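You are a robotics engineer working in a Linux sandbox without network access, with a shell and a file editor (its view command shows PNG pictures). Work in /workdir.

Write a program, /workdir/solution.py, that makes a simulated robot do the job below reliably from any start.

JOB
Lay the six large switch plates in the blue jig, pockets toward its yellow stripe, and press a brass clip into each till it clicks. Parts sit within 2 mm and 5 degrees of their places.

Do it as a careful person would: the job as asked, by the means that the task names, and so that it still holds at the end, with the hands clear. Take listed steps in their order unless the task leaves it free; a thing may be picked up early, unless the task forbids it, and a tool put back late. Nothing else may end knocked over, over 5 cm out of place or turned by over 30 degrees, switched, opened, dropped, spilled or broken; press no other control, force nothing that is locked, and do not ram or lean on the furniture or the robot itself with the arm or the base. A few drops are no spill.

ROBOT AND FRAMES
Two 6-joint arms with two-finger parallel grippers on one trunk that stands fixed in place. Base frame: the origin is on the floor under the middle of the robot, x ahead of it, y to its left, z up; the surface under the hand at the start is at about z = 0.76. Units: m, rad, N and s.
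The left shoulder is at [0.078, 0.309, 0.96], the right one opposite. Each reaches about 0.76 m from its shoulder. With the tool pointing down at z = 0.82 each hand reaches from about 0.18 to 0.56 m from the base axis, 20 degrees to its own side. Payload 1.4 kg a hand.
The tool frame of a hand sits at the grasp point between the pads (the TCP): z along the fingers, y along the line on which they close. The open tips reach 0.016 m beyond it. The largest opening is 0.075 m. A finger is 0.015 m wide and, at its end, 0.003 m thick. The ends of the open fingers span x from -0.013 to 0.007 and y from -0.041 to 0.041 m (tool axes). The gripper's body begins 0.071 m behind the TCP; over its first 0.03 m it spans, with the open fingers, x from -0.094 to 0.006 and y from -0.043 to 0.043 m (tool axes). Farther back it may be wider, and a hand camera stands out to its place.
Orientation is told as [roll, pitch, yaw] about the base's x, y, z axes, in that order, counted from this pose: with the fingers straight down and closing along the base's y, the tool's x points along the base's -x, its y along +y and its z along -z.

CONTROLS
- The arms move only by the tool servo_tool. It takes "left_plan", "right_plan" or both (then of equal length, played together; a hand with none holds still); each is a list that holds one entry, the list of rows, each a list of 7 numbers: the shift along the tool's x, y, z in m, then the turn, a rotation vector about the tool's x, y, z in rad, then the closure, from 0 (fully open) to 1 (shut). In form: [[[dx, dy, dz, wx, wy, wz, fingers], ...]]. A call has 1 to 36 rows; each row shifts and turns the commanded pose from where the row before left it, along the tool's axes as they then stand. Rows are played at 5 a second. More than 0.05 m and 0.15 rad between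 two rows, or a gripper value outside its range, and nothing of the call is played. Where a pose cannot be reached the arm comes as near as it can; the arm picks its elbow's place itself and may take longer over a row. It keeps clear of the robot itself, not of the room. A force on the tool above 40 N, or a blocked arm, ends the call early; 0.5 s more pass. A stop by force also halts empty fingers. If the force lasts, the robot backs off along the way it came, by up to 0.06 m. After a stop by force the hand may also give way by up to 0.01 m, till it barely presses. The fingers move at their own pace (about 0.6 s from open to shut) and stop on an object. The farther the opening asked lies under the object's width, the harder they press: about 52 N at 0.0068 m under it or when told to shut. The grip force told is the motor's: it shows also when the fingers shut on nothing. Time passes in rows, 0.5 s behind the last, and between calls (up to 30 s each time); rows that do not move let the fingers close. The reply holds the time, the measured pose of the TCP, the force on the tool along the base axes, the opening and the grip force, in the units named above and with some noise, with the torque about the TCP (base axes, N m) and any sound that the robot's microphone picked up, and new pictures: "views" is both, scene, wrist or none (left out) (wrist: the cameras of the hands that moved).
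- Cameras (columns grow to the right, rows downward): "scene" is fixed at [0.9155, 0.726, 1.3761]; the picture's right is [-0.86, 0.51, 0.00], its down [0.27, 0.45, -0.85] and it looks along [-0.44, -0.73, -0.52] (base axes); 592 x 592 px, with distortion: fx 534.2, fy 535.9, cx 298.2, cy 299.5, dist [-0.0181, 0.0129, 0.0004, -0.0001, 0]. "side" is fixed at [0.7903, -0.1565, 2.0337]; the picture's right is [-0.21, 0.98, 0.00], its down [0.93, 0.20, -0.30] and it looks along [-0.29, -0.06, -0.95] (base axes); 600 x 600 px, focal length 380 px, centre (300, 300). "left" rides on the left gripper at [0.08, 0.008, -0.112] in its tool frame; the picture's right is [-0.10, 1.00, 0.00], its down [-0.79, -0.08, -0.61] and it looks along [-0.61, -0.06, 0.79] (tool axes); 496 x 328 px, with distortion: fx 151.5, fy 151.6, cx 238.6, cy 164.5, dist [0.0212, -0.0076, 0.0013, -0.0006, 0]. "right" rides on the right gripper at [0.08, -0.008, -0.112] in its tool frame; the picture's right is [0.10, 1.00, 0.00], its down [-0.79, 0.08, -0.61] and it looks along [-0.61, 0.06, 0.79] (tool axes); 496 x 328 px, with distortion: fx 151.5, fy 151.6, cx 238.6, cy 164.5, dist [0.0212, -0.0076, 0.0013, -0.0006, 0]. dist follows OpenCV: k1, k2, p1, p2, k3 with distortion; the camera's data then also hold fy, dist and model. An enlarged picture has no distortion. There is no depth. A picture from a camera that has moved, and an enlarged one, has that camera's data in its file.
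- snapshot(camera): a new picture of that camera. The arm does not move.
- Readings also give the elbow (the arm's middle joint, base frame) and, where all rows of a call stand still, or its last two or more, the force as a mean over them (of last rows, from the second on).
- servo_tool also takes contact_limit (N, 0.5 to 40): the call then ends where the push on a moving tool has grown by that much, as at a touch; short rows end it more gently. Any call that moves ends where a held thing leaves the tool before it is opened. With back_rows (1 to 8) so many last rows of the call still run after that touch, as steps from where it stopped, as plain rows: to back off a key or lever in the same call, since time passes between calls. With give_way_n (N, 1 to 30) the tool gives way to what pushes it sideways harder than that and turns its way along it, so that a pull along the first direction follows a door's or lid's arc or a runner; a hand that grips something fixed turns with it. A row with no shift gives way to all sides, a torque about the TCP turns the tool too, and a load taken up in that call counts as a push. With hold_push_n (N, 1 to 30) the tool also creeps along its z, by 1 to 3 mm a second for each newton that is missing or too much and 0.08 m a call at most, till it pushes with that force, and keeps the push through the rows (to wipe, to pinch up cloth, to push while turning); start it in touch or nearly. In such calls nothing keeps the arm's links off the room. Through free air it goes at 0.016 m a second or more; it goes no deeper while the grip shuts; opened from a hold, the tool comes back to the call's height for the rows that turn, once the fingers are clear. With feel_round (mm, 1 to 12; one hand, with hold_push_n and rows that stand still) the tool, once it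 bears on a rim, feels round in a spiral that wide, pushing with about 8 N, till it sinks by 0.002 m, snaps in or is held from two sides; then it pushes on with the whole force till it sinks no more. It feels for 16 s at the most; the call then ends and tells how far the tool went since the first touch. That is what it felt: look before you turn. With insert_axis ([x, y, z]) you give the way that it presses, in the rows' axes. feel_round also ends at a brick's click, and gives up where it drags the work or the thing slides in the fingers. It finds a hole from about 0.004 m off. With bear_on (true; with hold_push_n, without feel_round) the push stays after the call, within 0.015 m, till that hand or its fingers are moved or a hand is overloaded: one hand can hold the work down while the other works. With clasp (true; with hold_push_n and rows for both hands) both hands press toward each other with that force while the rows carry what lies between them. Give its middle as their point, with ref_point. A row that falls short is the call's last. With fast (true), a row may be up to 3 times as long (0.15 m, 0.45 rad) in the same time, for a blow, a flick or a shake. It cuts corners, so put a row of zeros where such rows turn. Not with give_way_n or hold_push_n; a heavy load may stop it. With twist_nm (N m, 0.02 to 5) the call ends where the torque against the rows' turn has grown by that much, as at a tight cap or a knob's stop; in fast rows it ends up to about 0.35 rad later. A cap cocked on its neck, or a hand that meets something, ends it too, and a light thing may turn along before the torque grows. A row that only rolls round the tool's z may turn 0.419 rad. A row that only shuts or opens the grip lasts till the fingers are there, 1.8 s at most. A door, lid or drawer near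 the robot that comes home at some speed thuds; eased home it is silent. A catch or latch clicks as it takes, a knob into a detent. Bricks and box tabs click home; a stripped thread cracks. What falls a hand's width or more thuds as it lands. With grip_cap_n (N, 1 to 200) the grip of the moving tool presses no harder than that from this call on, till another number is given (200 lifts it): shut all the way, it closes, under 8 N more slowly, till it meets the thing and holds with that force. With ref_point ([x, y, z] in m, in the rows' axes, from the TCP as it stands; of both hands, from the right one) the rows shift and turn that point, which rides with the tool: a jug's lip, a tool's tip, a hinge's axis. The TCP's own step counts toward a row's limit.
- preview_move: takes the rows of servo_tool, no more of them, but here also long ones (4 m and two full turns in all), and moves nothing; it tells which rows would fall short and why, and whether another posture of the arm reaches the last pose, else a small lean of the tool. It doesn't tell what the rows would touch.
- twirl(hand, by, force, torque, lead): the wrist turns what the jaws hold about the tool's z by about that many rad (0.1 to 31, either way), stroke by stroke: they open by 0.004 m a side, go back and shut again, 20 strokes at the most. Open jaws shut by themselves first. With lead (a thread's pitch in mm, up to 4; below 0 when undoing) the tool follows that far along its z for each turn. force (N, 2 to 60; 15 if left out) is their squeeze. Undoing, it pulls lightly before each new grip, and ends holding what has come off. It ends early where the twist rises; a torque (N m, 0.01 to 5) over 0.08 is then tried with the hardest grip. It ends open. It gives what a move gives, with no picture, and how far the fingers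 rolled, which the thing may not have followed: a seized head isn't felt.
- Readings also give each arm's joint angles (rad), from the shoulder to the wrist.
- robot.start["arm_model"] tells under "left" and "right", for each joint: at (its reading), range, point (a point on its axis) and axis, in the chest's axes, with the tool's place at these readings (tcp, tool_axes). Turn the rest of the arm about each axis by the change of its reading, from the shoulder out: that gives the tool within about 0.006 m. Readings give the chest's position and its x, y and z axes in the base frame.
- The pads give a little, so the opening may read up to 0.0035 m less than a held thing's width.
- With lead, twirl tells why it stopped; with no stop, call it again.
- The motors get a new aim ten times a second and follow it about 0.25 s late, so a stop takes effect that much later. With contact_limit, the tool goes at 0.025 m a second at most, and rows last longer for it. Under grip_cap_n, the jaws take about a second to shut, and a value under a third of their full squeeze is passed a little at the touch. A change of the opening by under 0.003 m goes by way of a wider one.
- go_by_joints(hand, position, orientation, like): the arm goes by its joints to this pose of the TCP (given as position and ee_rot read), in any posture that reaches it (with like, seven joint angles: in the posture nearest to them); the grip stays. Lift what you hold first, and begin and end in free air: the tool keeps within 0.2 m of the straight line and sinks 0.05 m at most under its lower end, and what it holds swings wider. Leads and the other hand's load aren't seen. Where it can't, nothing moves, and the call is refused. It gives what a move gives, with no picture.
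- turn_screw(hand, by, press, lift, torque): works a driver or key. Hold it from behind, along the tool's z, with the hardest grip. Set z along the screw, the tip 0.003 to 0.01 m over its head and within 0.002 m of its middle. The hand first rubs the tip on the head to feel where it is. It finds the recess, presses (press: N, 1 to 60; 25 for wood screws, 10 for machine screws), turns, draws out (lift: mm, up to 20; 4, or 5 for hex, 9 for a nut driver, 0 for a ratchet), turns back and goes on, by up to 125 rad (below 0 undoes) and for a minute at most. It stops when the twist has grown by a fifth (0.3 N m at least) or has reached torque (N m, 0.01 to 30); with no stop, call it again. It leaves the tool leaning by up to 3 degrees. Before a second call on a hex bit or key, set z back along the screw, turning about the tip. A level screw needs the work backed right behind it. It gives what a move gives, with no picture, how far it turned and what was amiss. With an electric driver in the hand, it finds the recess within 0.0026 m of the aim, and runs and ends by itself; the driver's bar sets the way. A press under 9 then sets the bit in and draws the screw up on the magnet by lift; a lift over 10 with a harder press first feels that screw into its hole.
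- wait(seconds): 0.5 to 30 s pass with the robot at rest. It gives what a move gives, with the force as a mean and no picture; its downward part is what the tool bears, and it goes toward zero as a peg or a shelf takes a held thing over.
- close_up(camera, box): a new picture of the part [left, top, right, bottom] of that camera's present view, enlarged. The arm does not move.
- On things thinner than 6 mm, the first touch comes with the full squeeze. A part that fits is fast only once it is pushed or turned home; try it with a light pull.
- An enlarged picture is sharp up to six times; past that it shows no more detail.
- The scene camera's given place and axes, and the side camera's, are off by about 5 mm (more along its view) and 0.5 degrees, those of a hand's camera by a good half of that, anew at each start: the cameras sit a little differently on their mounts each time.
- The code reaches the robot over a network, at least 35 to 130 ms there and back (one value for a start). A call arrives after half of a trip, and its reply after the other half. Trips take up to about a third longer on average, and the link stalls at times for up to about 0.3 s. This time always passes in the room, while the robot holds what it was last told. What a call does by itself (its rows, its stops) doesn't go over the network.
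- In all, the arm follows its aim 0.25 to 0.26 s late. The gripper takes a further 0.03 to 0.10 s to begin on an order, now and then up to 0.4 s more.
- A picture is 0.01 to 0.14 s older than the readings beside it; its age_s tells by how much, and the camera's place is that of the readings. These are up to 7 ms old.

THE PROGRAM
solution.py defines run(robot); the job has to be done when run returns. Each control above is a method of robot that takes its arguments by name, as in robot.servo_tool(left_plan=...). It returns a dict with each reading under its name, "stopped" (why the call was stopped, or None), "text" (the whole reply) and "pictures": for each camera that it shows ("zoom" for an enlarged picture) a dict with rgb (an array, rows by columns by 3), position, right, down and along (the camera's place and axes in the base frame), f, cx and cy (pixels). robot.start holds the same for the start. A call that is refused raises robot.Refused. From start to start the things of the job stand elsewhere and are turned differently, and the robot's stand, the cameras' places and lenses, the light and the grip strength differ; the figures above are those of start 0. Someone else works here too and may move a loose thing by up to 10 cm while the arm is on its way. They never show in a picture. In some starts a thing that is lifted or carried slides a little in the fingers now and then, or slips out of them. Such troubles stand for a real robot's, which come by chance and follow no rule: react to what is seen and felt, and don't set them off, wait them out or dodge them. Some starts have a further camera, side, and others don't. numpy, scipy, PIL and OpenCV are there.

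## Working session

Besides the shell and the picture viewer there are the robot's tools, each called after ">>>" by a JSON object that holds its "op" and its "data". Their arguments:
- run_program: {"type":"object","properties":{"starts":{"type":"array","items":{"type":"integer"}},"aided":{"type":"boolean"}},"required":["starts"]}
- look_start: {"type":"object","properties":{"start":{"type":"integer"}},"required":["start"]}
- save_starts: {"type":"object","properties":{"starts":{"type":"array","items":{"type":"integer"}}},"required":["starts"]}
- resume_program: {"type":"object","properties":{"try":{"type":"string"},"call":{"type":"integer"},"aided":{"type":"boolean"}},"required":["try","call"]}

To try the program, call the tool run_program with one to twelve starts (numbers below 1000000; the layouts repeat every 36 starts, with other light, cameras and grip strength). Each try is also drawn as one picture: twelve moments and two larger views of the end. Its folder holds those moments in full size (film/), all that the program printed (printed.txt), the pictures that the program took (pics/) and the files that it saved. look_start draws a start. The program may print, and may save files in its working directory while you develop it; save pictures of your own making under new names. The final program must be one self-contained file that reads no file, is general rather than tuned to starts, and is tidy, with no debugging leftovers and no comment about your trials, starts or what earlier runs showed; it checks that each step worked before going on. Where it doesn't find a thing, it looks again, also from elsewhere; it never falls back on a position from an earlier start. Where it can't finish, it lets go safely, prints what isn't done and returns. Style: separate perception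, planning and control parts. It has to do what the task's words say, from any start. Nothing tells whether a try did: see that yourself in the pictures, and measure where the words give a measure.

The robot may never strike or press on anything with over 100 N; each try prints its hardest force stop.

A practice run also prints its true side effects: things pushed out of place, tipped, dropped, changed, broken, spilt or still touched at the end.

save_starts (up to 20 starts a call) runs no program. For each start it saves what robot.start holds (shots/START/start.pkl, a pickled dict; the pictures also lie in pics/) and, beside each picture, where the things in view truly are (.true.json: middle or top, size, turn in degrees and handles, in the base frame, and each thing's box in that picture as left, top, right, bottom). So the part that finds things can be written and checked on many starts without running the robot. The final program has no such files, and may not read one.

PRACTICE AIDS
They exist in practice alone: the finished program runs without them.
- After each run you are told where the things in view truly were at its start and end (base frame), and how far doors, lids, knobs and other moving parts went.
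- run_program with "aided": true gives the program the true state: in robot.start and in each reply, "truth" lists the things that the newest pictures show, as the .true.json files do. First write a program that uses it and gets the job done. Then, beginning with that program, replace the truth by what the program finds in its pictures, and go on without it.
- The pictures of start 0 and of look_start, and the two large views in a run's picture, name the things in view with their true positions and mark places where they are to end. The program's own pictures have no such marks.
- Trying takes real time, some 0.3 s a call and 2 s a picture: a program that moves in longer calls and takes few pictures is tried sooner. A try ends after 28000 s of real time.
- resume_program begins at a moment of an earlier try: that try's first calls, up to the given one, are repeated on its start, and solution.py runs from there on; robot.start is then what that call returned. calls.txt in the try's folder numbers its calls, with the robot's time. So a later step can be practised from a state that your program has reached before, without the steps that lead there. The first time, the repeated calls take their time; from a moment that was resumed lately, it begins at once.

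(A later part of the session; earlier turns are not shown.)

View /workdir/pics/m.png

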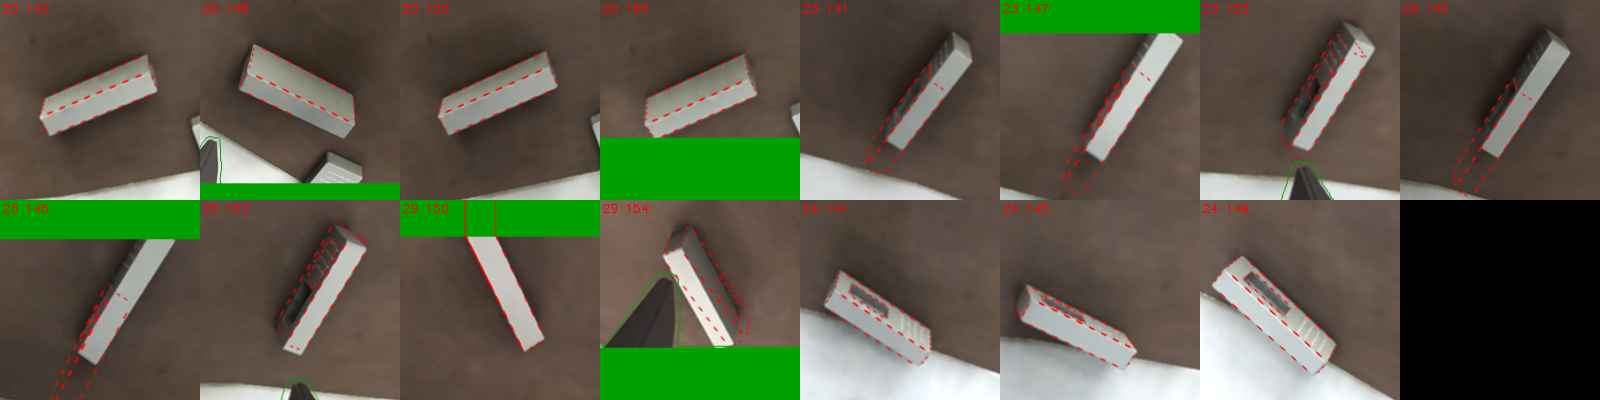

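```bash
cd /workdir; ls; wc -l src/*.py; cat build.py; cat src/a_head.py
```

```text
build.py
dev
kin0.py
mont.py
pics
runs
shots
solution.py
src
src_v1
src_v2
src_v3
src_v4
src_v5
src_v6
start0
   231 src/a_head.py
   806 src/b_see.py
   402 src/c_plan.py
   184 src/d_ctl.py
   622 src/e_job.py
    22 src/x1.py
    71 src/x2.py
    18 src/x3.py
    21 src/x4.py
    19 src/x5.py
    17 src/x6.py
    36 src/x7.py
    36 src/z_debug.py
  2485 total
import sys,re
parts=['a_head','b_see','c_plan','d_ctl','e_job']
src=''.join(open(f'/workdir/src/{p}.py').read() for p in parts)
if len(sys.argv)>1 and sys.argv[1]=='final':
    src=''.join(l for l in src.splitlines(True) if 'DBG(' not in l)
else:
    src+=open('/workdir/src/z_debug.py').read()
    for a in sys.argv[1:]: src+=open(f'/workdir/src/{a}.py').read()
open('/workdir/solution.py','w').write(src); compile(src,'s','exec')
"""Lay six switch plates in the blue jig and click a brass clip into each.

The file has five parts: geometry and the arm model, perception, planning,
control of one arm, and the job itself.  Poses are 4 x 4 matrices in the base
frame.  A part's frame has its origin in the middle of its foot and x along its
length (on a plate: toward the pocket).  The jig's frame has its origin in the
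middle of its top face and x toward the stripe.
"""
import copy
import itertools
import re
from collections import defaultdict
from contextlib import suppress
from dataclasses import dataclass, field, replace
from functools import cached_property

import cv2
import numpy as np
from scipy import fft
from scipy.optimize import least_squares, linear_sum_assignment
from scipy.spatial.transform import Rotation

MM = 1e-3
DEG = np.pi / 180
TABLE_Z = 0.76


class Setback(Exception):
    """A step did not work; the job looks again and carries on."""


# ======================================================================
# Geometry and the arm model
# ======================================================================

def rot_x(angle):
    c, s = np.cos(angle), np.sin(angle)
    return np.array([[1, 0, 0], [0, c, -s], [0, s, c]])


def rot_y(angle):
    c, s = np.cos(angle), np.sin(angle)
    return np.array([[c, 0, s], [0, 1, 0], [-s, 0, c]])


def rot_z(angle):
    c, s = np.cos(angle), np.sin(angle)
    return np.array([[c, -s, 0], [s, c, 0], [0, 0, 1]])


def make_pose(position=(0, 0, 0), rotation=np.eye(3)):
    pose = np.eye(4)
    pose[:3, :3], pose[:3, 3] = rotation, position
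    return pose


def inverse(pose):
    return make_pose(-pose[:3, :3].T @ pose[:3, 3], pose[:3, :3].T)


def carry(pose, points):
    """Points given in the frame `pose`, expressed in its parent frame."""
    return np.asarray(points, float) @ pose[:3, :3].T + pose[:3, 3]


def carry_each(poses, points):
    """The same points carried by each of many poses."""
    return points @ poses[:, :3, :3].transpose(0, 2, 1).copy() + poses[:, None, :3, 3]


def nudged(pose, step):
    """The pose after a shift and a turn (six numbers) along its own axes."""
    step = np.asarray(step, float)
    return pose @ make_pose(step[:3], Rotation.from_rotvec(step[3:]).as_matrix())


def step_between(a, b):
    """The six numbers that nudge pose a into pose b."""
    change = inverse(a) @ b
    return np.r_[change[:3, 3], Rotation.from_matrix(change[:3, :3]).as_rotvec()]


def raised(pose, height):
    return make_pose((0, 0, height)) @ pose


def yaw_of(pose):
    return np.arctan2(pose[1, 0], pose[0, 0])


def wrapped(angle, period=2 * np.pi):
    return (angle + period / 2) % period - period / 2


def lying_frame(pose, size):
    """The frame of the face that a box lies on, and the box's size along that frame's axes."""
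    turns = [rot_x(quarter * np.pi / 2) for quarter in range(4)] + [rot_y(np.pi / 2), rot_y(-np.pi / 2)]
    turn = max(turns, key=lambda turn: pose[2, :3] @ turn[:, 2])
    turned = np.abs(turn.T) @ size
    return pose @ make_pose((0, 0, size[2] / 2), turn) @ make_pose((0, 0, -turned[2] / 2)), turned


def lies_level(pose):
    """Tell whether one of a pose's axes is upright."""
    return np.abs(pose[2, :3]).max() > np.cos(0.06)


def resting_pose(size, turn):
    """The pose of a box that has been turned over and lies on the origin."""
    return make_pose((0, 0, np.abs(turn[2]) @ size / 2), turn) @ make_pose((0, 0, -size[2] / 2))


def levelled(pose, like, period):
    """The pose set upright and turned by whole periods to face most nearly as `like` does."""
    return make_pose(pose[:3, 3], rot_z(yaw_of(like) + wrapped(yaw_of(pose) - yaw_of(like), period)))


def distance(a, b):
    """Horizontal distance between two poses."""
    return np.hypot(*(a[:2, 3] - b[:2, 3]))


def grid(*steps):
    """All combinations of some coordinates given in mm."""
    return np.array(list(itertools.product(*steps))) * MM


def box_corners(half_x, half_y, bottom, top):
    return np.array(list(itertools.product((-half_x, half_x), (-half_y, half_y), (bottom, top))))


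POINTING_DOWN = np.diag([-1.0, 1.0, -1.0])
TIP_Z = 16 * MM
TIP_FRONT, TIP_BACK = 7 * MM, -4.5 * MM
FULL_OPENING = 75 * MM

# Sections of a finger along the tool's z: (z, thickness, x of its back edge).
FINGER_SECTIONS = np.array([(16, 3, -4.5), (8, 4, -13), (-12, 7, -30), (-48, 24, -65), (-72, 26, -90)]) * MM

# Points on the gripper's body and on its camera, in the tool frame.
HAND_BULK = np.r_[grid(range(-94, 7, 20), np.linspace(-43, 43, 5), [-71]), grid((75, 95), (-25, 0, 25), [-98])]


def hand_rotation(yaw, tilt=0.0, roll=0.0):
    """Tool axes for a hand that faces `yaw` and whose fingers lean forward by `tilt`."""
    return rot_z(yaw) @ rot_y(-tilt) @ rot_x(roll) @ POINTING_DOWN


class ArmModel:
    """Kinematics of one arm.

    The joints are base, shoulder, elbow, wrist pitch, wrist roll and spin; at
    zero the upper arm is upright and the tool points down.  `nominal` is the
    pose that the motors report, `actual` the one that calibration expects.
    """

    RADIAL, UPPER, FORE, WRIST = 0.02, 0.264, np.array([0.245, 0, 0.06]), 0.074
    TOOL = np.array([-0.044, 0, -0.1663])
    REACH = 0.76
    LOWER_LIMITS = np.array([-2.0, -1.0, -1.04, -2.6, -1.4, -1.98])
    UPPER_LIMITS = np.array([2.0, 1.95, 1.2, -0.09, 1.4, 1.98])

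    # Errors: joint offsets, camera mount, sag per unit of load, backlash, and the base's place.
    TYPICAL = np.r_[np.zeros(12), 0, 0.012, 0.005, 0.17, 0.16, 0,
                    -0.003, -0.001, -0.0003, -0.0007, -0.002, -0.0013, np.zeros(3)]
    SPREAD = np.r_[0.008, 0.02, 0.02, 0.05, 0.04, 0.04, [3 * MM] * 3, [0.005] * 3,
                   1e-4, 0.004, 0.006, 0.03, 0.05, 1e-4, [0.001] * 6, 10 * MM, 10 * MM, 5 * MM]

    def __init__(self, side, mount):
        self.side = side
        self.base = np.array([0.06, 0.3 * side, 0.96])
        self.stated_mount = mount
        self.errors = self.TYPICAL.copy()

    @property
    def mount(self):
        """The camera's pose in the tool frame."""
        return nudged(self.stated_mount, self.errors[6:12])

    def nominal(self, q):
        turn = rot_z(q[0])
        place = self.base + turn @ (self.RADIAL, 0, 0)
        for angle, link in zip(q[1:4], ((0, 0, self.UPPER), self.FORE, (0, 0, -self.WRIST))):
            turn = turn @ rot_y(angle)
            place = place + turn @ link
        turn = turn @ rot_x(q[4]) @ rot_z(q[5])
        return make_pose(place + turn @ self.TOOL, turn @ POINTING_DOWN)

    def solve(self, pose):
        """Joints with this nominal pose; beyond reach, those of the stretched arm."""
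        turn = pose[:3, :3] @ POINTING_DOWN
        wrist = pose[:3, 3] - turn @ self.TOOL - self.base
        base = np.arctan2(wrist[1], wrist[0])
        hand = rot_z(-base) @ turn
        pitch = np.arctan2(hand[0, 2], hand[2, 2])
        out = np.hypot(wrist[0], wrist[1]) - self.RADIAL + self.WRIST * np.sin(pitch)
        up = wrist[2] + self.WRIST * np.cos(pitch)
        a, b = self.UPPER, np.linalg.norm(self.FORE)
        bend = np.arccos(np.clip((out ** 2 + up ** 2 - a ** 2 - b ** 2) / (2 * a * b), -1, 1))
        shoulder = np.arctan2(out, up) - np.arctan2(b * np.sin(bend), a + b * np.cos(bend))
        elbow = bend - np.arctan2(self.FORE[0], self.FORE[2])
        return np.array([base, shoulder, elbow, pitch - shoulder - elbow,
                         -np.arcsin(hand[1, 2]), np.arctan2(hand[1, 0], hand[1, 1])])

    def loads(self, q):
        """Rough gravity torque on each joint, in kg m."""
        pitch = rot_y(q[1] + q[2] + q[3])
        hand = pitch @ rot_x(q[4]) @ rot_z(q[5]) @ (-0.005, 0, -0.05)
        wrist = hand[0] - self.WRIST * pitch[0, 2]
        fore = 2 * (rot_y(q[1] + q[2]) @ self.FORE)[0] + wrist
        return np.array([0, 3 * self.UPPER * np.sin(q[1]) + fore, fore, wrist, -hand[1] * pitch[2, 2], 0])

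    def deviation(self, q, play):
        return self.errors[:6] + self.errors[12:18] * self.loads(q) + self.errors[18:24] * play

    def actual(self, q, play=0.0):
        """`play` tells for each joint which way it moved last, from -1 to 1."""
        return make_pose(self.errors[24:]) @ self.nominal(q + self.deviation(q, play))

    def motors(self, pose, play=0.0):
        """Motor angles that put the tool at this actual pose."""
        true = self.solve(make_pose(-self.errors[24:]) @ pose)
        return true - self.deviation(true - self.deviation(true, play), play)

    def slack(self, pose):
        """How far (rad) the tightest joint is inside its limits; below 0 if out of reach."""
        q = self.motors(pose)
        return np.minimum(q - self.LOWER_LIMITS, self.UPPER_LIMITS - q).min()

    def bearing(self, point):
        return np.arctan2(point[1] - self.base[1], point[0] - self.base[0])
```

```bash
cd /workdir; sed -n 1,480p src/b_see.py
```

```text
# ======================================================================
# Perception
# ======================================================================

def line_edges(start, end, pieces, trim, normal=(0, 0, 1), facing=0.0):
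    """Pieces of an edge, given in mm, that shows where its face is turned to the camera.

    Each piece is a row of start, end, the face's normal and the least facing.
    """
    start, end = np.array(start, float), np.array(end, float)
    along = (end - start) / np.linalg.norm(end - start)
    stops = np.linspace(start + along * trim, end - along * trim, pieces + 1) * MM
    return [np.r_[a, b, normal, facing] for a, b in zip(stops, stops[1:])]


def rectangle_edges(x0, x1, half_y, z, pieces, trim, walls=0, face=1, facing=0.0, y=0.0):
    """Edges of a level rectangle that show with its top or bottom `face`, or with its outer or inner `walls` (1, -1)."""
    corners = [(x1, y - half_y, z), (x1, y + half_y, z), (x0, y + half_y, z), (x0, y - half_y, z)]
    outward = np.array([(1, 0, 0), (0, 1, 0), (-1, 0, 0), (0, -1, 0)])
    edges = []
    for i in range(4):
        normal = walls * outward[i] if walls else (0, 0, face)
        edges += line_edges(corners[i], corners[(i + 1) % 4], pieces[1 - i % 2], trim, normal, facing)
    return edges


@dataclass(eq=False)
class Kind:
    """A kind of part: its size, the turn that maps it on itself, and its edges."""
    name: str
    size: np.ndarray
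    period: float
    seat_depth: float
    edges: np.ndarray

    @property
    def corners(self):
        return box_corners(self.size[0] / 2, self.size[1] / 2, 0, self.size[2])

    @property
    def middle(self):
        return make_pose((0, 0, self.size[2] / 2))

    def turned(self, pose, turn):
        """A part's pose after a turn about its middle."""
        return pose @ self.middle @ make_pose(rotation=turn) @ inverse(self.middle)


POCKET_EDGES = rectangle_edges(-1.3, 20.55, 6.95, 10, (5, 4), 1)


def plate_edges():
    edges = rectangle_edges(-27.8, 27.8, 12.35, 10, (8, 4), 2) + POCKET_EDGES
    edges += rectangle_edges(-27.8, 27.8, 12.35, 10, (8, 4), 2, walls=1, facing=0.8)
    edges += rectangle_edges(-27.5, 27.5, 12.25, 0, (8, 4), 2, walls=1, facing=0.15)
    edges += rectangle_edges(-27.5, 27.5, 12.25, 0, (8, 4), 2, face=-1, facing=0.1)
    for sx, sy in itertools.product((-1, 1), repeat=2):
        edges += line_edges((sx * 27.8, sy * 12.35, 0), (sx * 27.8, sy * 12.35, 10), 2, 1.5, (0, sy, 0), 0.8)
    return np.array(edges)


def clip_edges():
    edges = rectangle_edges(5, 10.3, 6.4, 12, (2, 4), 0.6) + rectangle_edges(-10.3, -5, 6.4, 12, (2, 4), 0.6)
    edges += rectangle_edges(-10.3, 10.3, 6.3, 0.4, (6, 4), 1, walls=1, facing=0.1)
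    edges += rectangle_edges(-10.3, 10.3, 6.3, 0.4, (6, 4), 1, face=-1, facing=0.1)
    for sign in (-1, 1):
        edges += line_edges((-5, sign * 6.3, 11), (5, sign * 6.3, 11), 2, 1)
        edges += line_edges((-5, sign * 6.4, 11), (5, sign * 6.4, 11), 2, 1, (0, sign, 0), 0.5)
        edges += line_edges((sign * 10.4, -6.4, 12), (sign * 10.4, 6.4, 12), 2, 1, (sign, 0, 0), 0.5)
    for sx, sy in itertools.product((-1, 1), repeat=2):
        edges += line_edges((sx * 5, sy * 6.4, 12), (sx * 10.4, sy * 6.4, 12), 1, 0.6, (0, sy, 0), 0.5)
        for normal in ((sx, 0, 0), (0, sy, 0)):
            edges += line_edges((sx * 10.5, sy * 6.5, 0), (sx * 10.5, sy * 6.5, 11), 2, 1, normal, 0.1)
    return np.array(edges)


PLATE = Kind("plate", np.array([56, 25, 10]) * MM, 2 * np.pi, 4 * MM, plate_edges())
CLIP = Kind("clip", np.array([21, 13, 12]) * MM, np.pi, 5 * MM, clip_edges())
CLIP_IN_PLATE = make_pose((9.65 * MM, 0, PLATE.size[2] - CLIP.seat_depth))
POCKET_SHOWS = 0.45
LARGEST_CLIP_PATCH = (40 * MM) ** 2
PLATE_RIM = np.r_[grid(range(-24, 25, 4), (-9.7, 9.7), [10]), grid((-24, 24), (-5, 0, 5), [10])]
PLATE_SURROUND = np.r_[grid(range(-34, 35, 2), (-24, -21, 21, 24), [5]), grid((-39, -36, 36, 39), range(-18, 19, 2), [5])]

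# Standard deviations of the pose of a part that stands on the table, lies anyhow, or should be in its seat.
UPRIGHT = np.array([5 * MM, 5 * MM, 2.5 * MM, 0.012, 0.012, 0.15])
ASKEW = np.array([6 * MM, 6 * MM, 6 * MM, 0.2, 0.2, 0.2])
SEATED = np.array([2 * MM, 2 * MM, 1 * MM, 0.08, 0.05, 0.05])

SLOTS = range(6)
SLOT_PITCH = 42 * MM
JIG_SIZE = np.array([90, 275.2, 12]) * MM
JIG_CORNERS = box_corners(JIG_SIZE[0] / 2, JIG_SIZE[1] / 2, -JIG_SIZE[2], 0)
JIG_TOP = JIG_CORNERS[1::2]
STRIPE = box_corners(6.5 * MM, 0.123, 0, 0) + (36.5 * MM, 0, 0)
JIG_OUTLINE = rectangle_edges(-45, 45, 137.6, 0, (6, 24), 6) + rectangle_edges(31.8, 41.2, 120.5, 0, (1, 24), 1)


def slot_pose(slot):
    """Where a plate sits in the jig's frame."""
    return make_pose((0, (slot - 2.5) * SLOT_PITCH, -PLATE.seat_depth))


def seat_pose(kind, slot):
    """Where a part of either kind belongs in the jig's frame."""
    return slot_pose(slot) if kind is PLATE else slot_pose(slot) @ CLIP_IN_PLATE


def jig_edges(filled=()):
    """Edges of the jig, with those of plates in the slots that are filled."""
    edges = JIG_OUTLINE + rectangle_edges(-45, 45, 137.6, -12, (6, 24), 6, walls=1, facing=0.2)
    for slot in SLOTS:
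        y = slot_pose(slot)[1, 3] / MM
        if slot in filled:
            edges += rectangle_edges(-28, 28, 12.5, 6, (4, 2), 2, y=y)
        else:
            edges += rectangle_edges(-28.5, 28.5, 13.05, 0, (4, 2), 2, walls=-1, facing=0.3, y=y)
    return np.array(edges)


class Picture:
    """An enlarged picture, the pose it was taken from, and what the hand hides in it."""

    def __init__(self, shot, pose):
        self.rgb = np.ascontiguousarray(shot["rgb"])
        self.focal, self.centre = shot["f"], np.array([shot["cx"], shot["cy"]]) - 0.5
        self.pose = pose
        self.soft = cv2.GaussianBlur(np.sqrt(self.rgb.astype(np.float32) / 255), (0, 0), 0.7)
        self.hidden = np.ones(self.rgb.shape[:2], np.uint8)
        self.hidden[2:-2, 2:-2] = 0

    def project(self, points):
        local = carry(inverse(self.pose), points)
        return local[..., :2] / np.maximum(local[..., 2:], 1e-3) * self.focal + self.centre

    def project_each(self, poses, points):
        """Pixels of the same points carried by each of many poses."""
        local = carry_each((inverse(self.pose) @ poses).astype(np.float32), points.astype(np.float32))
        return local[..., :2] * (self.focal / np.maximum(local[..., 2:], 1e-3)) + self.centre.astype(np.float32)

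    def seen_from(self, poses):
        """The camera's place in the frame of each of many poses."""
        return np.einsum("nij,ni->nj", poses[:, :3, :3], self.pose[:3, 3] - poses[:, :3, 3])

    def scale(self, pose):
        """Pixels to a millimetre at a pose."""
        return self.focal * MM / np.linalg.norm(pose[:3, 3] - self.pose[:3, 3])

    def before_lens(self, corners):
        """Corners of that part of a convex solid which lies in front of the camera."""
        corners = np.asarray(corners)
        depth = carry(inverse(self.pose), corners)[:, 2] - 0.02
        cuts = [corners[i] + (corners[j] - corners[i]) * depth[i] / (depth[i] - depth[j])
                for i in np.flatnonzero(depth > 0) for j in np.flatnonzero(depth <= 0)]
        return np.array([*corners[depth > 0], *cuts])

    def silhouette(self, solids, margin):
        """Mask of some convex solids, each given by its corners, widened by `margin` pixels."""
        mask = np.zeros_like(self.hidden)
        for corners in filter(len, map(self.before_lens, solids)):
            hull = cv2.convexHull(np.round(self.project(corners)).astype(np.int32))
            cv2.fillConvexPoly(mask, hull, 1)
            cv2.polylines(mask, [hull], True, 1, 2 * int(margin) + 1)
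        return mask

    def without(self, solids):
        """The same picture with some solids counted as hidden."""
        picture = copy.copy(self)
        picture.hidden = self.hidden | self.silhouette(solids, 2)
        return picture

    def hide_hand(self, tool, opening, doubt):
        solids = [box_corners(0.05, 0.08, -0.09, -0.058) + (-0.04, 0, 0)]
        for side in (-1, 1):
            for pair in zip(FINGER_SECTIONS, FINGER_SECTIONS[1:]):
                solids.append([(x, side * (opening / 2 + y), z) for z, thickness, back in pair
                               for x in (TIP_FRONT, back) for y in (0, thickness)])
        self.hidden |= self.silhouette([carry(tool, solid) for solid in solids], 2 + doubt * self.focal / 0.14)

    def sample(self, image, pixels, outside=0):
        pixels = pixels.astype(np.float32)
        return cv2.remap(image, pixels[..., 0], pixels[..., 1], cv2.INTER_LINEAR, borderValue=outside)

    @cached_property
    def colours(self):
        """How much each pixel is jig blue, and how much brass or yellow, from 0 to 1."""
        red, green, blue = cv2.split(cv2.GaussianBlur(self.rgb.astype(np.float32), (0, 0), 0.8))
        blueness, yellowness = (blue - red) / (blue + 15), (green - blue) / (red + 15)
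        return np.dstack([(blueness - 0.3) / 0.15 + 0.5, (yellowness - 0.25) / 0.1 + 0.5]).clip(0, 1)

    def slid(self, pose, rise):
        """The pose moved along its line of sight until it is `rise` higher."""
        sight = pose[:3, 3] - self.pose[:3, 3]
        return make_pose(sight * rise / sight[2]) @ pose

    @cached_property
    def grey(self):
        return self.soft.mean(2)

    def roughness(self, pose):
        """How much fine detail there is at each pixel, for a thing as far away as a pose."""
        return np.abs(self.grey - cv2.GaussianBlur(self.grey, (0, 0), 1.2 * self.scale(pose)))

    @cached_property
    def glare(self):
        """Where the picture is so bright that brass would lose its colour."""
        green = cv2.GaussianBlur(self.rgb[..., 1], (0, 0), 0.8).astype(np.float32)
        return np.clip((green / max(green.max(), 200) - 0.8) / 0.08, 0, 1)


@dataclass
class Fit:
    """A fitted pose, the share of its edges in view, and the share of those that was confirmed."""
    pose: np.ndarray
    score: float
    seen: float
    askew: bool = False


def find_edges(image, hidden, ends, reach):
    """For each projected piece of edge: the nearest clear image edge, its normal and weight."""
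    along = ends[:, 1] - ends[:, 0]
    normal = along[:, ::-1] * (1, -1) / (np.linalg.norm(along, axis=1, keepdims=True) + 1e-9)
    radius = int(2 * reach + 2)
    steps = np.arange(-radius - 1, radius + 2)
    stations = ends[:, None, 0] + along[:, None] * ((np.arange(7) + 0.5) / 7)[:, None]
    grid = (stations[:, :, None] + normal[:, None, None] * steps[:, None]).reshape(-1, len(steps), 2)
    grid = grid.astype(np.float32)
    profile = cv2.remap(image, grid[..., 0], grid[..., 1], cv2.INTER_LINEAR, borderMode=cv2.BORDER_REPLICATE)
    profile = profile.reshape(len(ends), 7, len(steps), -1).mean(1)
    covered = cv2.remap(hidden, grid[..., 0], grid[..., 1], cv2.INTER_NEAREST, borderValue=1)
    covered = covered.reshape(len(ends), 7, -1).any(1)[:, 1:-1]
    slope, steps = np.linalg.norm(profile[:, 2:] - profile[:, :-2], axis=2), steps[1:-1]
    peak = np.zeros(slope.shape, bool)
    peak[:, 1:-1] = (slope[:, 1:-1] >= slope[:, 2:]) & (slope[:, 1:-1] > slope[:, :-2])
    peak &= ~covered
    best = np.argmax(peak * np.sqrt(slope) * np.exp(-0.5 * (steps / reach) ** 2), 1).clip(1, len(steps) - 2)
    rows = np.arange(len(ends))
    before, at, after = (slope[rows, best + i] for i in (-1, 0, 1))
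    offset = steps[best] + np.clip(0.5 * (before - after) / (before - 2 * at + after - 1e-9), -0.5, 0.5)
    in_view = ~covered[:, radius]
    weight = np.clip(at / 0.03, 0, 1) ** 2 * peak[rows, best] * in_view
    return ends.mean(1) + normal * offset[:, None], normal, weight, in_view


def fit_edges(picture, edges, start, spread, reaches, image=None, covers=()):
    """Align a model's edges with the picture, held to the start by six standard deviations."""
    image = picture.soft if image is None else image
    hidden = picture.hidden | picture.silhouette(covers, 3)
    view, stiffness, pose = inverse(picture.pose), np.asarray(spread, float) ** -2, start
    for reach in reaches:
        middles = (edges[:, :3] + edges[:, 3:6]) / 2
        sight = carry(inverse(pose), picture.pose[:3, 3]) - middles
        shown = (sight * edges[:, 6:9]).sum(1) > edges[:, 9] * np.linalg.norm(sight, axis=1)
        if not shown.any():
            return Fit(pose, 0.0, 0.0)
        middles = middles[shown]
        ends = picture.project(carry(pose, edges[shown, :6].reshape(-1, 2, 3)))
        target, normal, weight, in_view = find_edges(image, hidden, ends, reach)
        scale = max(reach / 2.5, 0.5)
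        for _ in range(4):
            local = carry(view @ pose, middles)
            miss = ((picture.project(carry(pose, middles)) - target) * normal).sum(1)
            pull = np.c_[normal, -(normal * local[:, :2]).sum(1) / local[:, 2]] * picture.focal / local[:, 2:]
            pull = pull @ (view @ pose)[:3, :3]
            jacobian = np.c_[pull, np.cross(middles, pull)]
            weighted = jacobian.T * weight / (scale ** 2 + miss ** 2) / 4
            pose = nudged(pose, -np.linalg.solve(weighted @ jacobian + np.diag(stiffness),
                                                 weighted @ miss + stiffness * step_between(start, pose)))
    confirmed = (np.sqrt(weight) * (np.abs(miss) < max(1.0, 0.3 * picture.scale(pose)))).sum()
    return Fit(pose, confirmed / max(in_view.sum(), 1), in_view.mean())


def edge_field(image, valid, blur):
    """Direction of an image's edges as a doubled angle, near 1 in length where they are clear."""
    image = cv2.GaussianBlur(image, (0, 0), blur)
    down, across = cv2.Sobel(image, -1, 0, 1) * blur / 8, cv2.Sobel(image, -1, 1, 0) * blur / 8
    dd, da, aa = (down * down).sum(2), (down * across).sum(2), (across * across).sum(2)
    valid = cv2.erode(valid.astype(np.uint8), np.ones((5, 5), np.uint8)) > 0
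    noise = max(0.004, 3 * np.sqrt(np.median((dd + aa)[valid]))) if valid.any() else 1.0
    directions = np.dstack([aa - dd, -2 * da]) * (valid / (dd + aa + noise ** 2))[..., None]
    return cv2.GaussianBlur(directions.astype(np.float32), (0, 0), blur)


class Overhead:
    """A square of a level plane as seen in a picture; rows run along x, columns along y."""

    def __init__(self, picture, centre, half, z, cell):
        self.picture, self.cell = picture, cell
        reach = int(half / cell)
        rows, columns = np.mgrid[-reach:reach + 1, -reach:reach + 1] * cell
        self.points = np.dstack([rows + centre[0], columns + centre[1], np.full(rows.shape, z)])
        self.pixels = picture.project(self.points)
        self.valid = picture.sample(picture.hidden.astype(np.float32), self.pixels, 1) < 0.01

    def warp(self, image):
        return self.picture.sample(image, self.pixels)

    def peaks(self, score, spacing, count):
        """The cells where a score is highest, at least `spacing` apart, with that score."""
        score = score.astype(np.float32)
        for _ in range(count):
            row, column = map(int, np.unravel_index(score.argmax(), score.shape))
            yield (row, column), score[row, column]
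            cv2.circle(score, (column, row), int(spacing / self.cell), -1.0, -1)

    def search(self, features, stencil, yaws, spacing, count):
        """The best matches of a stencil, each as score and pose."""
        size, half = len(features), len(stencil(0, self.cell)) // 2
        padded = (fft.next_fast_len(size + 2 * half, True),) * 2
        spectrum = fft.rfft2(features.astype(np.float32), padded, axes=(0, 1))
        scores = []
        for yaw in yaws:
            template = fft.rfft2(stencil(yaw, self.cell)[::-1, ::-1].astype(np.float32), padded, axes=(0, 1))
            scores.append(fft.irfft2((spectrum * template).sum(2), padded)[half:half + size, half:half + size])
        scores = np.array(scores)
        return [(score, make_pose(self.points[cell], rot_z(yaws[scores[:, cell[0], cell[1]].argmax()])))
                for cell, score in self.peaks(scores.max(0), spacing, count)]


def jig_stencil(yaw, cell):
    half = int(0.165 / cell)
    x, y, _ = np.moveaxis(np.dstack([*(np.mgrid[-half:half + 1, -half:half + 1] * cell),
                                     np.zeros((2 * half + 1,) * 2)]) @ rot_z(yaw), 2, 0)
    body = (abs(x) < JIG_SIZE[0] / 2) & (abs(y) < JIG_SIZE[1] / 2)
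    stripe = (abs(x - 0.0365) < 0.008) & (abs(y) < 0.12)
    around = (abs(x) < JIG_SIZE[0] / 2 + 0.02) & (abs(y) < JIG_SIZE[1] / 2 + 0.02) & ~body
    return np.dstack([(body & ~stripe) * 1.0 - around, 3.0 * stripe]) / body.sum()


def outline_stencil(kind):
    """Stencil of the edges on a part's top face."""
    top = kind.edges[kind.edges[:, 8] == 1]

    def stencil(yaw, cell):
        half = int(np.hypot(*kind.size[:2]) / 2 / cell) + 2
        starts, ends = top[:, :3] @ rot_z(yaw).T, top[:, 3:6] @ rot_z(yaw).T
        doubled = 2 * np.arctan2(*(ends - starts)[:, 1::-1].T)
        template = np.zeros((2 * half + 1, 2 * half + 1, 2))
        for share in (np.arange(6) + 0.5) / 6:
            cells = np.round((starts + share * (ends - starts))[:, :2] / cell).astype(int) + half
            np.add.at(template, tuple(cells.T), np.c_[np.cos(doubled), np.sin(doubled)])
        return template / (6 * len(top))
    return stencil


def fit_jig(picture, guess):
    """The empty jig, which may be some centimetres from the guess."""
    spread = np.r_[[0.03] * 3, [0.1] * 3]
    masks = cv2.GaussianBlur(picture.colours, (0, 0), 1.5)
    guess = fit_edges(picture, np.array(JIG_OUTLINE), guess, spread, (20, 14, 10, 7, 5, 3), image=masks).pose
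    return fit_edges(picture, jig_edges(), guess, spread, (5, 3, 2, 1.5, 1.2))


def track_jig(picture, guess, filled, covers=()):
    """The jig in a close view, where it is within a few millimetres of the guess."""
    reach = 2 * MM * picture.focal / np.linalg.norm(picture.pose[2, 3] - guess[2, 3])
    return fit_edges(picture, jig_edges(filled), guess, [1.5 * MM] * 3 + [0.005] * 3,
                     np.geomspace(max(reach, 2), 1.3, 5), covers=covers)


def find_jig(picture):
    """The jig, found by its colours anywhere before the robot, or None."""
    z = TABLE_Z + JIG_SIZE[2]
    overhead = Overhead(picture, (0.45, 0), 0.4, z, 4 * MM)
    features = overhead.warp(picture.colours) * overhead.valid[..., None]
    (score, guess), = overhead.search(features, jig_stencil, np.arange(0, 360, 4) * DEG, 0, 1)
    if score < 0.4:
        return None
    fit = fit_jig(picture, guess)
    return fit if fit.score > 0.7 and fit.seen > 0.5 else None


def likeness(picture, kind, poses):
    """How well the colours suit a part at each of some poses, from 0 to 1.

    A plate's rim is neither blue nor brass.  A clip is brass, which may
    glare or look dark; its top has a steel ball between two posts, and its other faces are plain.
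    """
    def grade(image, points, worst, best, normal=None, facing=0.0):
        pixels = picture.project_each(poses, points)
        values = np.ma.array(picture.sample(image, pixels), mask=picture.sample(picture.hidden, pixels, 1) > 0)
        grades = np.clip((values.mean(1).filled(best) - worst) / (best - worst), 0, 1)
        return grades if normal is None else np.where(sight @ normal > facing, grades, 1)

    sight = picture.seen_from(poses)
    sight /= np.linalg.norm(sight, axis=1, keepdims=True)
    if kind is PLATE:
        return grade(picture.colours.max(2), PLATE_RIM, 0.85, 0.2)
    scale, roughness = picture.scale(poses[0]), picture.roughness(poses[0])
    brass = picture.colours[..., 1]
    bright = np.maximum(brass, picture.glare)
    ball = np.r_[grid((-1.5, 0, 1.5), [0], [11.5]), grid([0], (-1.5, 1.5), [11.5])]
    grades = (grade(np.maximum(bright, picture.grey < 0.42), grid((-9, 0, 9), (-5, 5), [3]), 0.2, 0.6)
              * grade(bright, grid((-9, -6.5, 6.5, 9), (-4.5, 0, 4.5), [12]), 0.4, 0.8, (0, 0, 1), 0.3)
              * grade(cv2.GaussianBlur(brass, (0, 0), 0.5 * scale), ball, 1.0, 0.35, (0, 0, 1), 0.45))
    for normal in np.array([(1, 0, 0), (-1, 0, 0), (0, 1, 0), (0, -1, 0), (0, 0, -1)]):
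        face = grid(*[[side] if side else (-0.45, 0, 0.45) for side in normal]) / MM * kind.size / 2
        grades *= grade(roughness, face + (0, 0, kind.size[2] / 2), 0.06, 0.025, normal, 0.5)
    return grades


def fit_part(picture, kind, guess, spread=UPRIGHT, slack=1.5 * MM, covers=()):
    """Refine the pose of a part that is within about `slack` of the guess."""
    reaches = np.geomspace(max(slack / MM * picture.scale(guess), 2), 1.3, 5)
    fit = fit_edges(picture, kind.edges, guess, spread, reaches, covers=covers)
    fit.score *= likeness(picture, kind, fit.pose[None])[0]
    return fit


def around(pose, *choices):
    """All poses got by nudging one with up to six lists of steps, one list for each axis."""
    steps = np.array(list(itertools.product(*choices, *[[0.0]] * (6 - len(choices)))))
    changes = np.tile(np.eye(4), (len(steps), 1, 1))
    changes[:, :3, :3], changes[:, :3, 3] = Rotation.from_rotvec(steps[:, 3:]).as_matrix(), steps[:, :3]
    return pose @ changes


def fit_best(picture, kind, guesses, spread=UPRIGHT, count=3, covers=()):
    """Fit a part from those few of many guessed poses whose edges suit the picture best."""
    directions = edge_field(picture.soft, picture.hidden == 0, max(0.8, 0.45 * picture.scale(guesses[0])))
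    starts, ends, normals, least = np.split(kind.edges, (3, 6, 9), axis=1)
    sight = picture.seen_from(guesses)
    shown = sight @ normals.T - (starts * normals).sum(1) > np.linalg.norm(sight, axis=1, keepdims=True) * least.T
    starts, ends = picture.project_each(guesses, starts), picture.project_each(guesses, ends)
    doubled = 2 * np.arctan2(*np.moveaxis(ends - starts, 2, 0))
    found = picture.sample(directions, (starts + ends) / 2)
    agreement = (found[..., 0] * np.cos(doubled) + found[..., 1] * np.sin(doubled)) * shown
    scores = agreement.sum(1) / np.sqrt(shown.sum(1) + 10) * likeness(picture, kind, guesses)
    fits, corners = [], carry_each(guesses, kind.corners)
    for _ in range(count):
        best = scores.argmax()
        fits.append(fit_part(picture, kind, guesses[best], spread, 1 * MM, covers=covers))
        scores[np.abs(corners - corners[best]).max((1, 2)) < 3 * MM] = -np.inf
    return best_of(fits)


def lying_spread(pose):
    """Standard deviations for a loose part; up and down they are small if it lies level on any of its faces."""
    upward = np.abs(pose[2, :3]) > 0.9
    level = np.r_[np.where(upward, UPRIGHT[2], UPRIGHT[0]), np.where(upward, UPRIGHT[5], UPRIGHT[3])]
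    return level if lies_level(pose) else ASKEW


def fit_lying(picture, kind, guess):
    """Refine the pose of a loose part from a close view."""
    steps = np.arange(-6, 7) * MM
    turns = around(make_pose(guess[:3, 3]), steps, steps, np.array([-4, -1, 2]) * MM, [0], [0], (-0.07, 0, 0.07))
    return fit_best(picture, kind, turns @ make_pose(rotation=guess[:3, :3]), lying_spread(guess))


def fit_held(picture, kind, guess, quarter, thorough):
    """Refine the pose of a part in the fingers, which close along its y axis if `quarter` is even.

    One picture does not tell how deep the part sits, so that is kept.  If `thorough`,
    it may have slid far across the fingers or turned between them.
    """
    axis = 1 - quarter % 2
    spread = np.array([2 * MM, 2 * MM, 0.3 * MM, 0.01, 0.01, 0.01])
    spread[axis], spread[3 + axis] = 0.4 * MM, 0.02

    def search(slides, turns):
        steps = [slides * MM, slides * MM, [0], [0], [0]]
        steps[axis], steps[3 + axis] = [0], turns
        return fit_best(picture, kind, around(guess, *steps), spread)

    if not thorough:
        return fit_part(picture, kind, guess, spread, 0.8 * MM)
    fit = search(np.arange(-3, 3.1, 0.5), [0])
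    if fit.score < 0.75:
        slid = search(np.arange(-12, 12.1, 0.5), np.arange(-8, 9) * 0.05)
        if slid.score > max(fit.score + 0.2, 0.7):
            return slid
    return fit


def outline_fits(picture, seat, covers=()):
    """Tell whether a plate's outline against the jig is that of a seated one.
```

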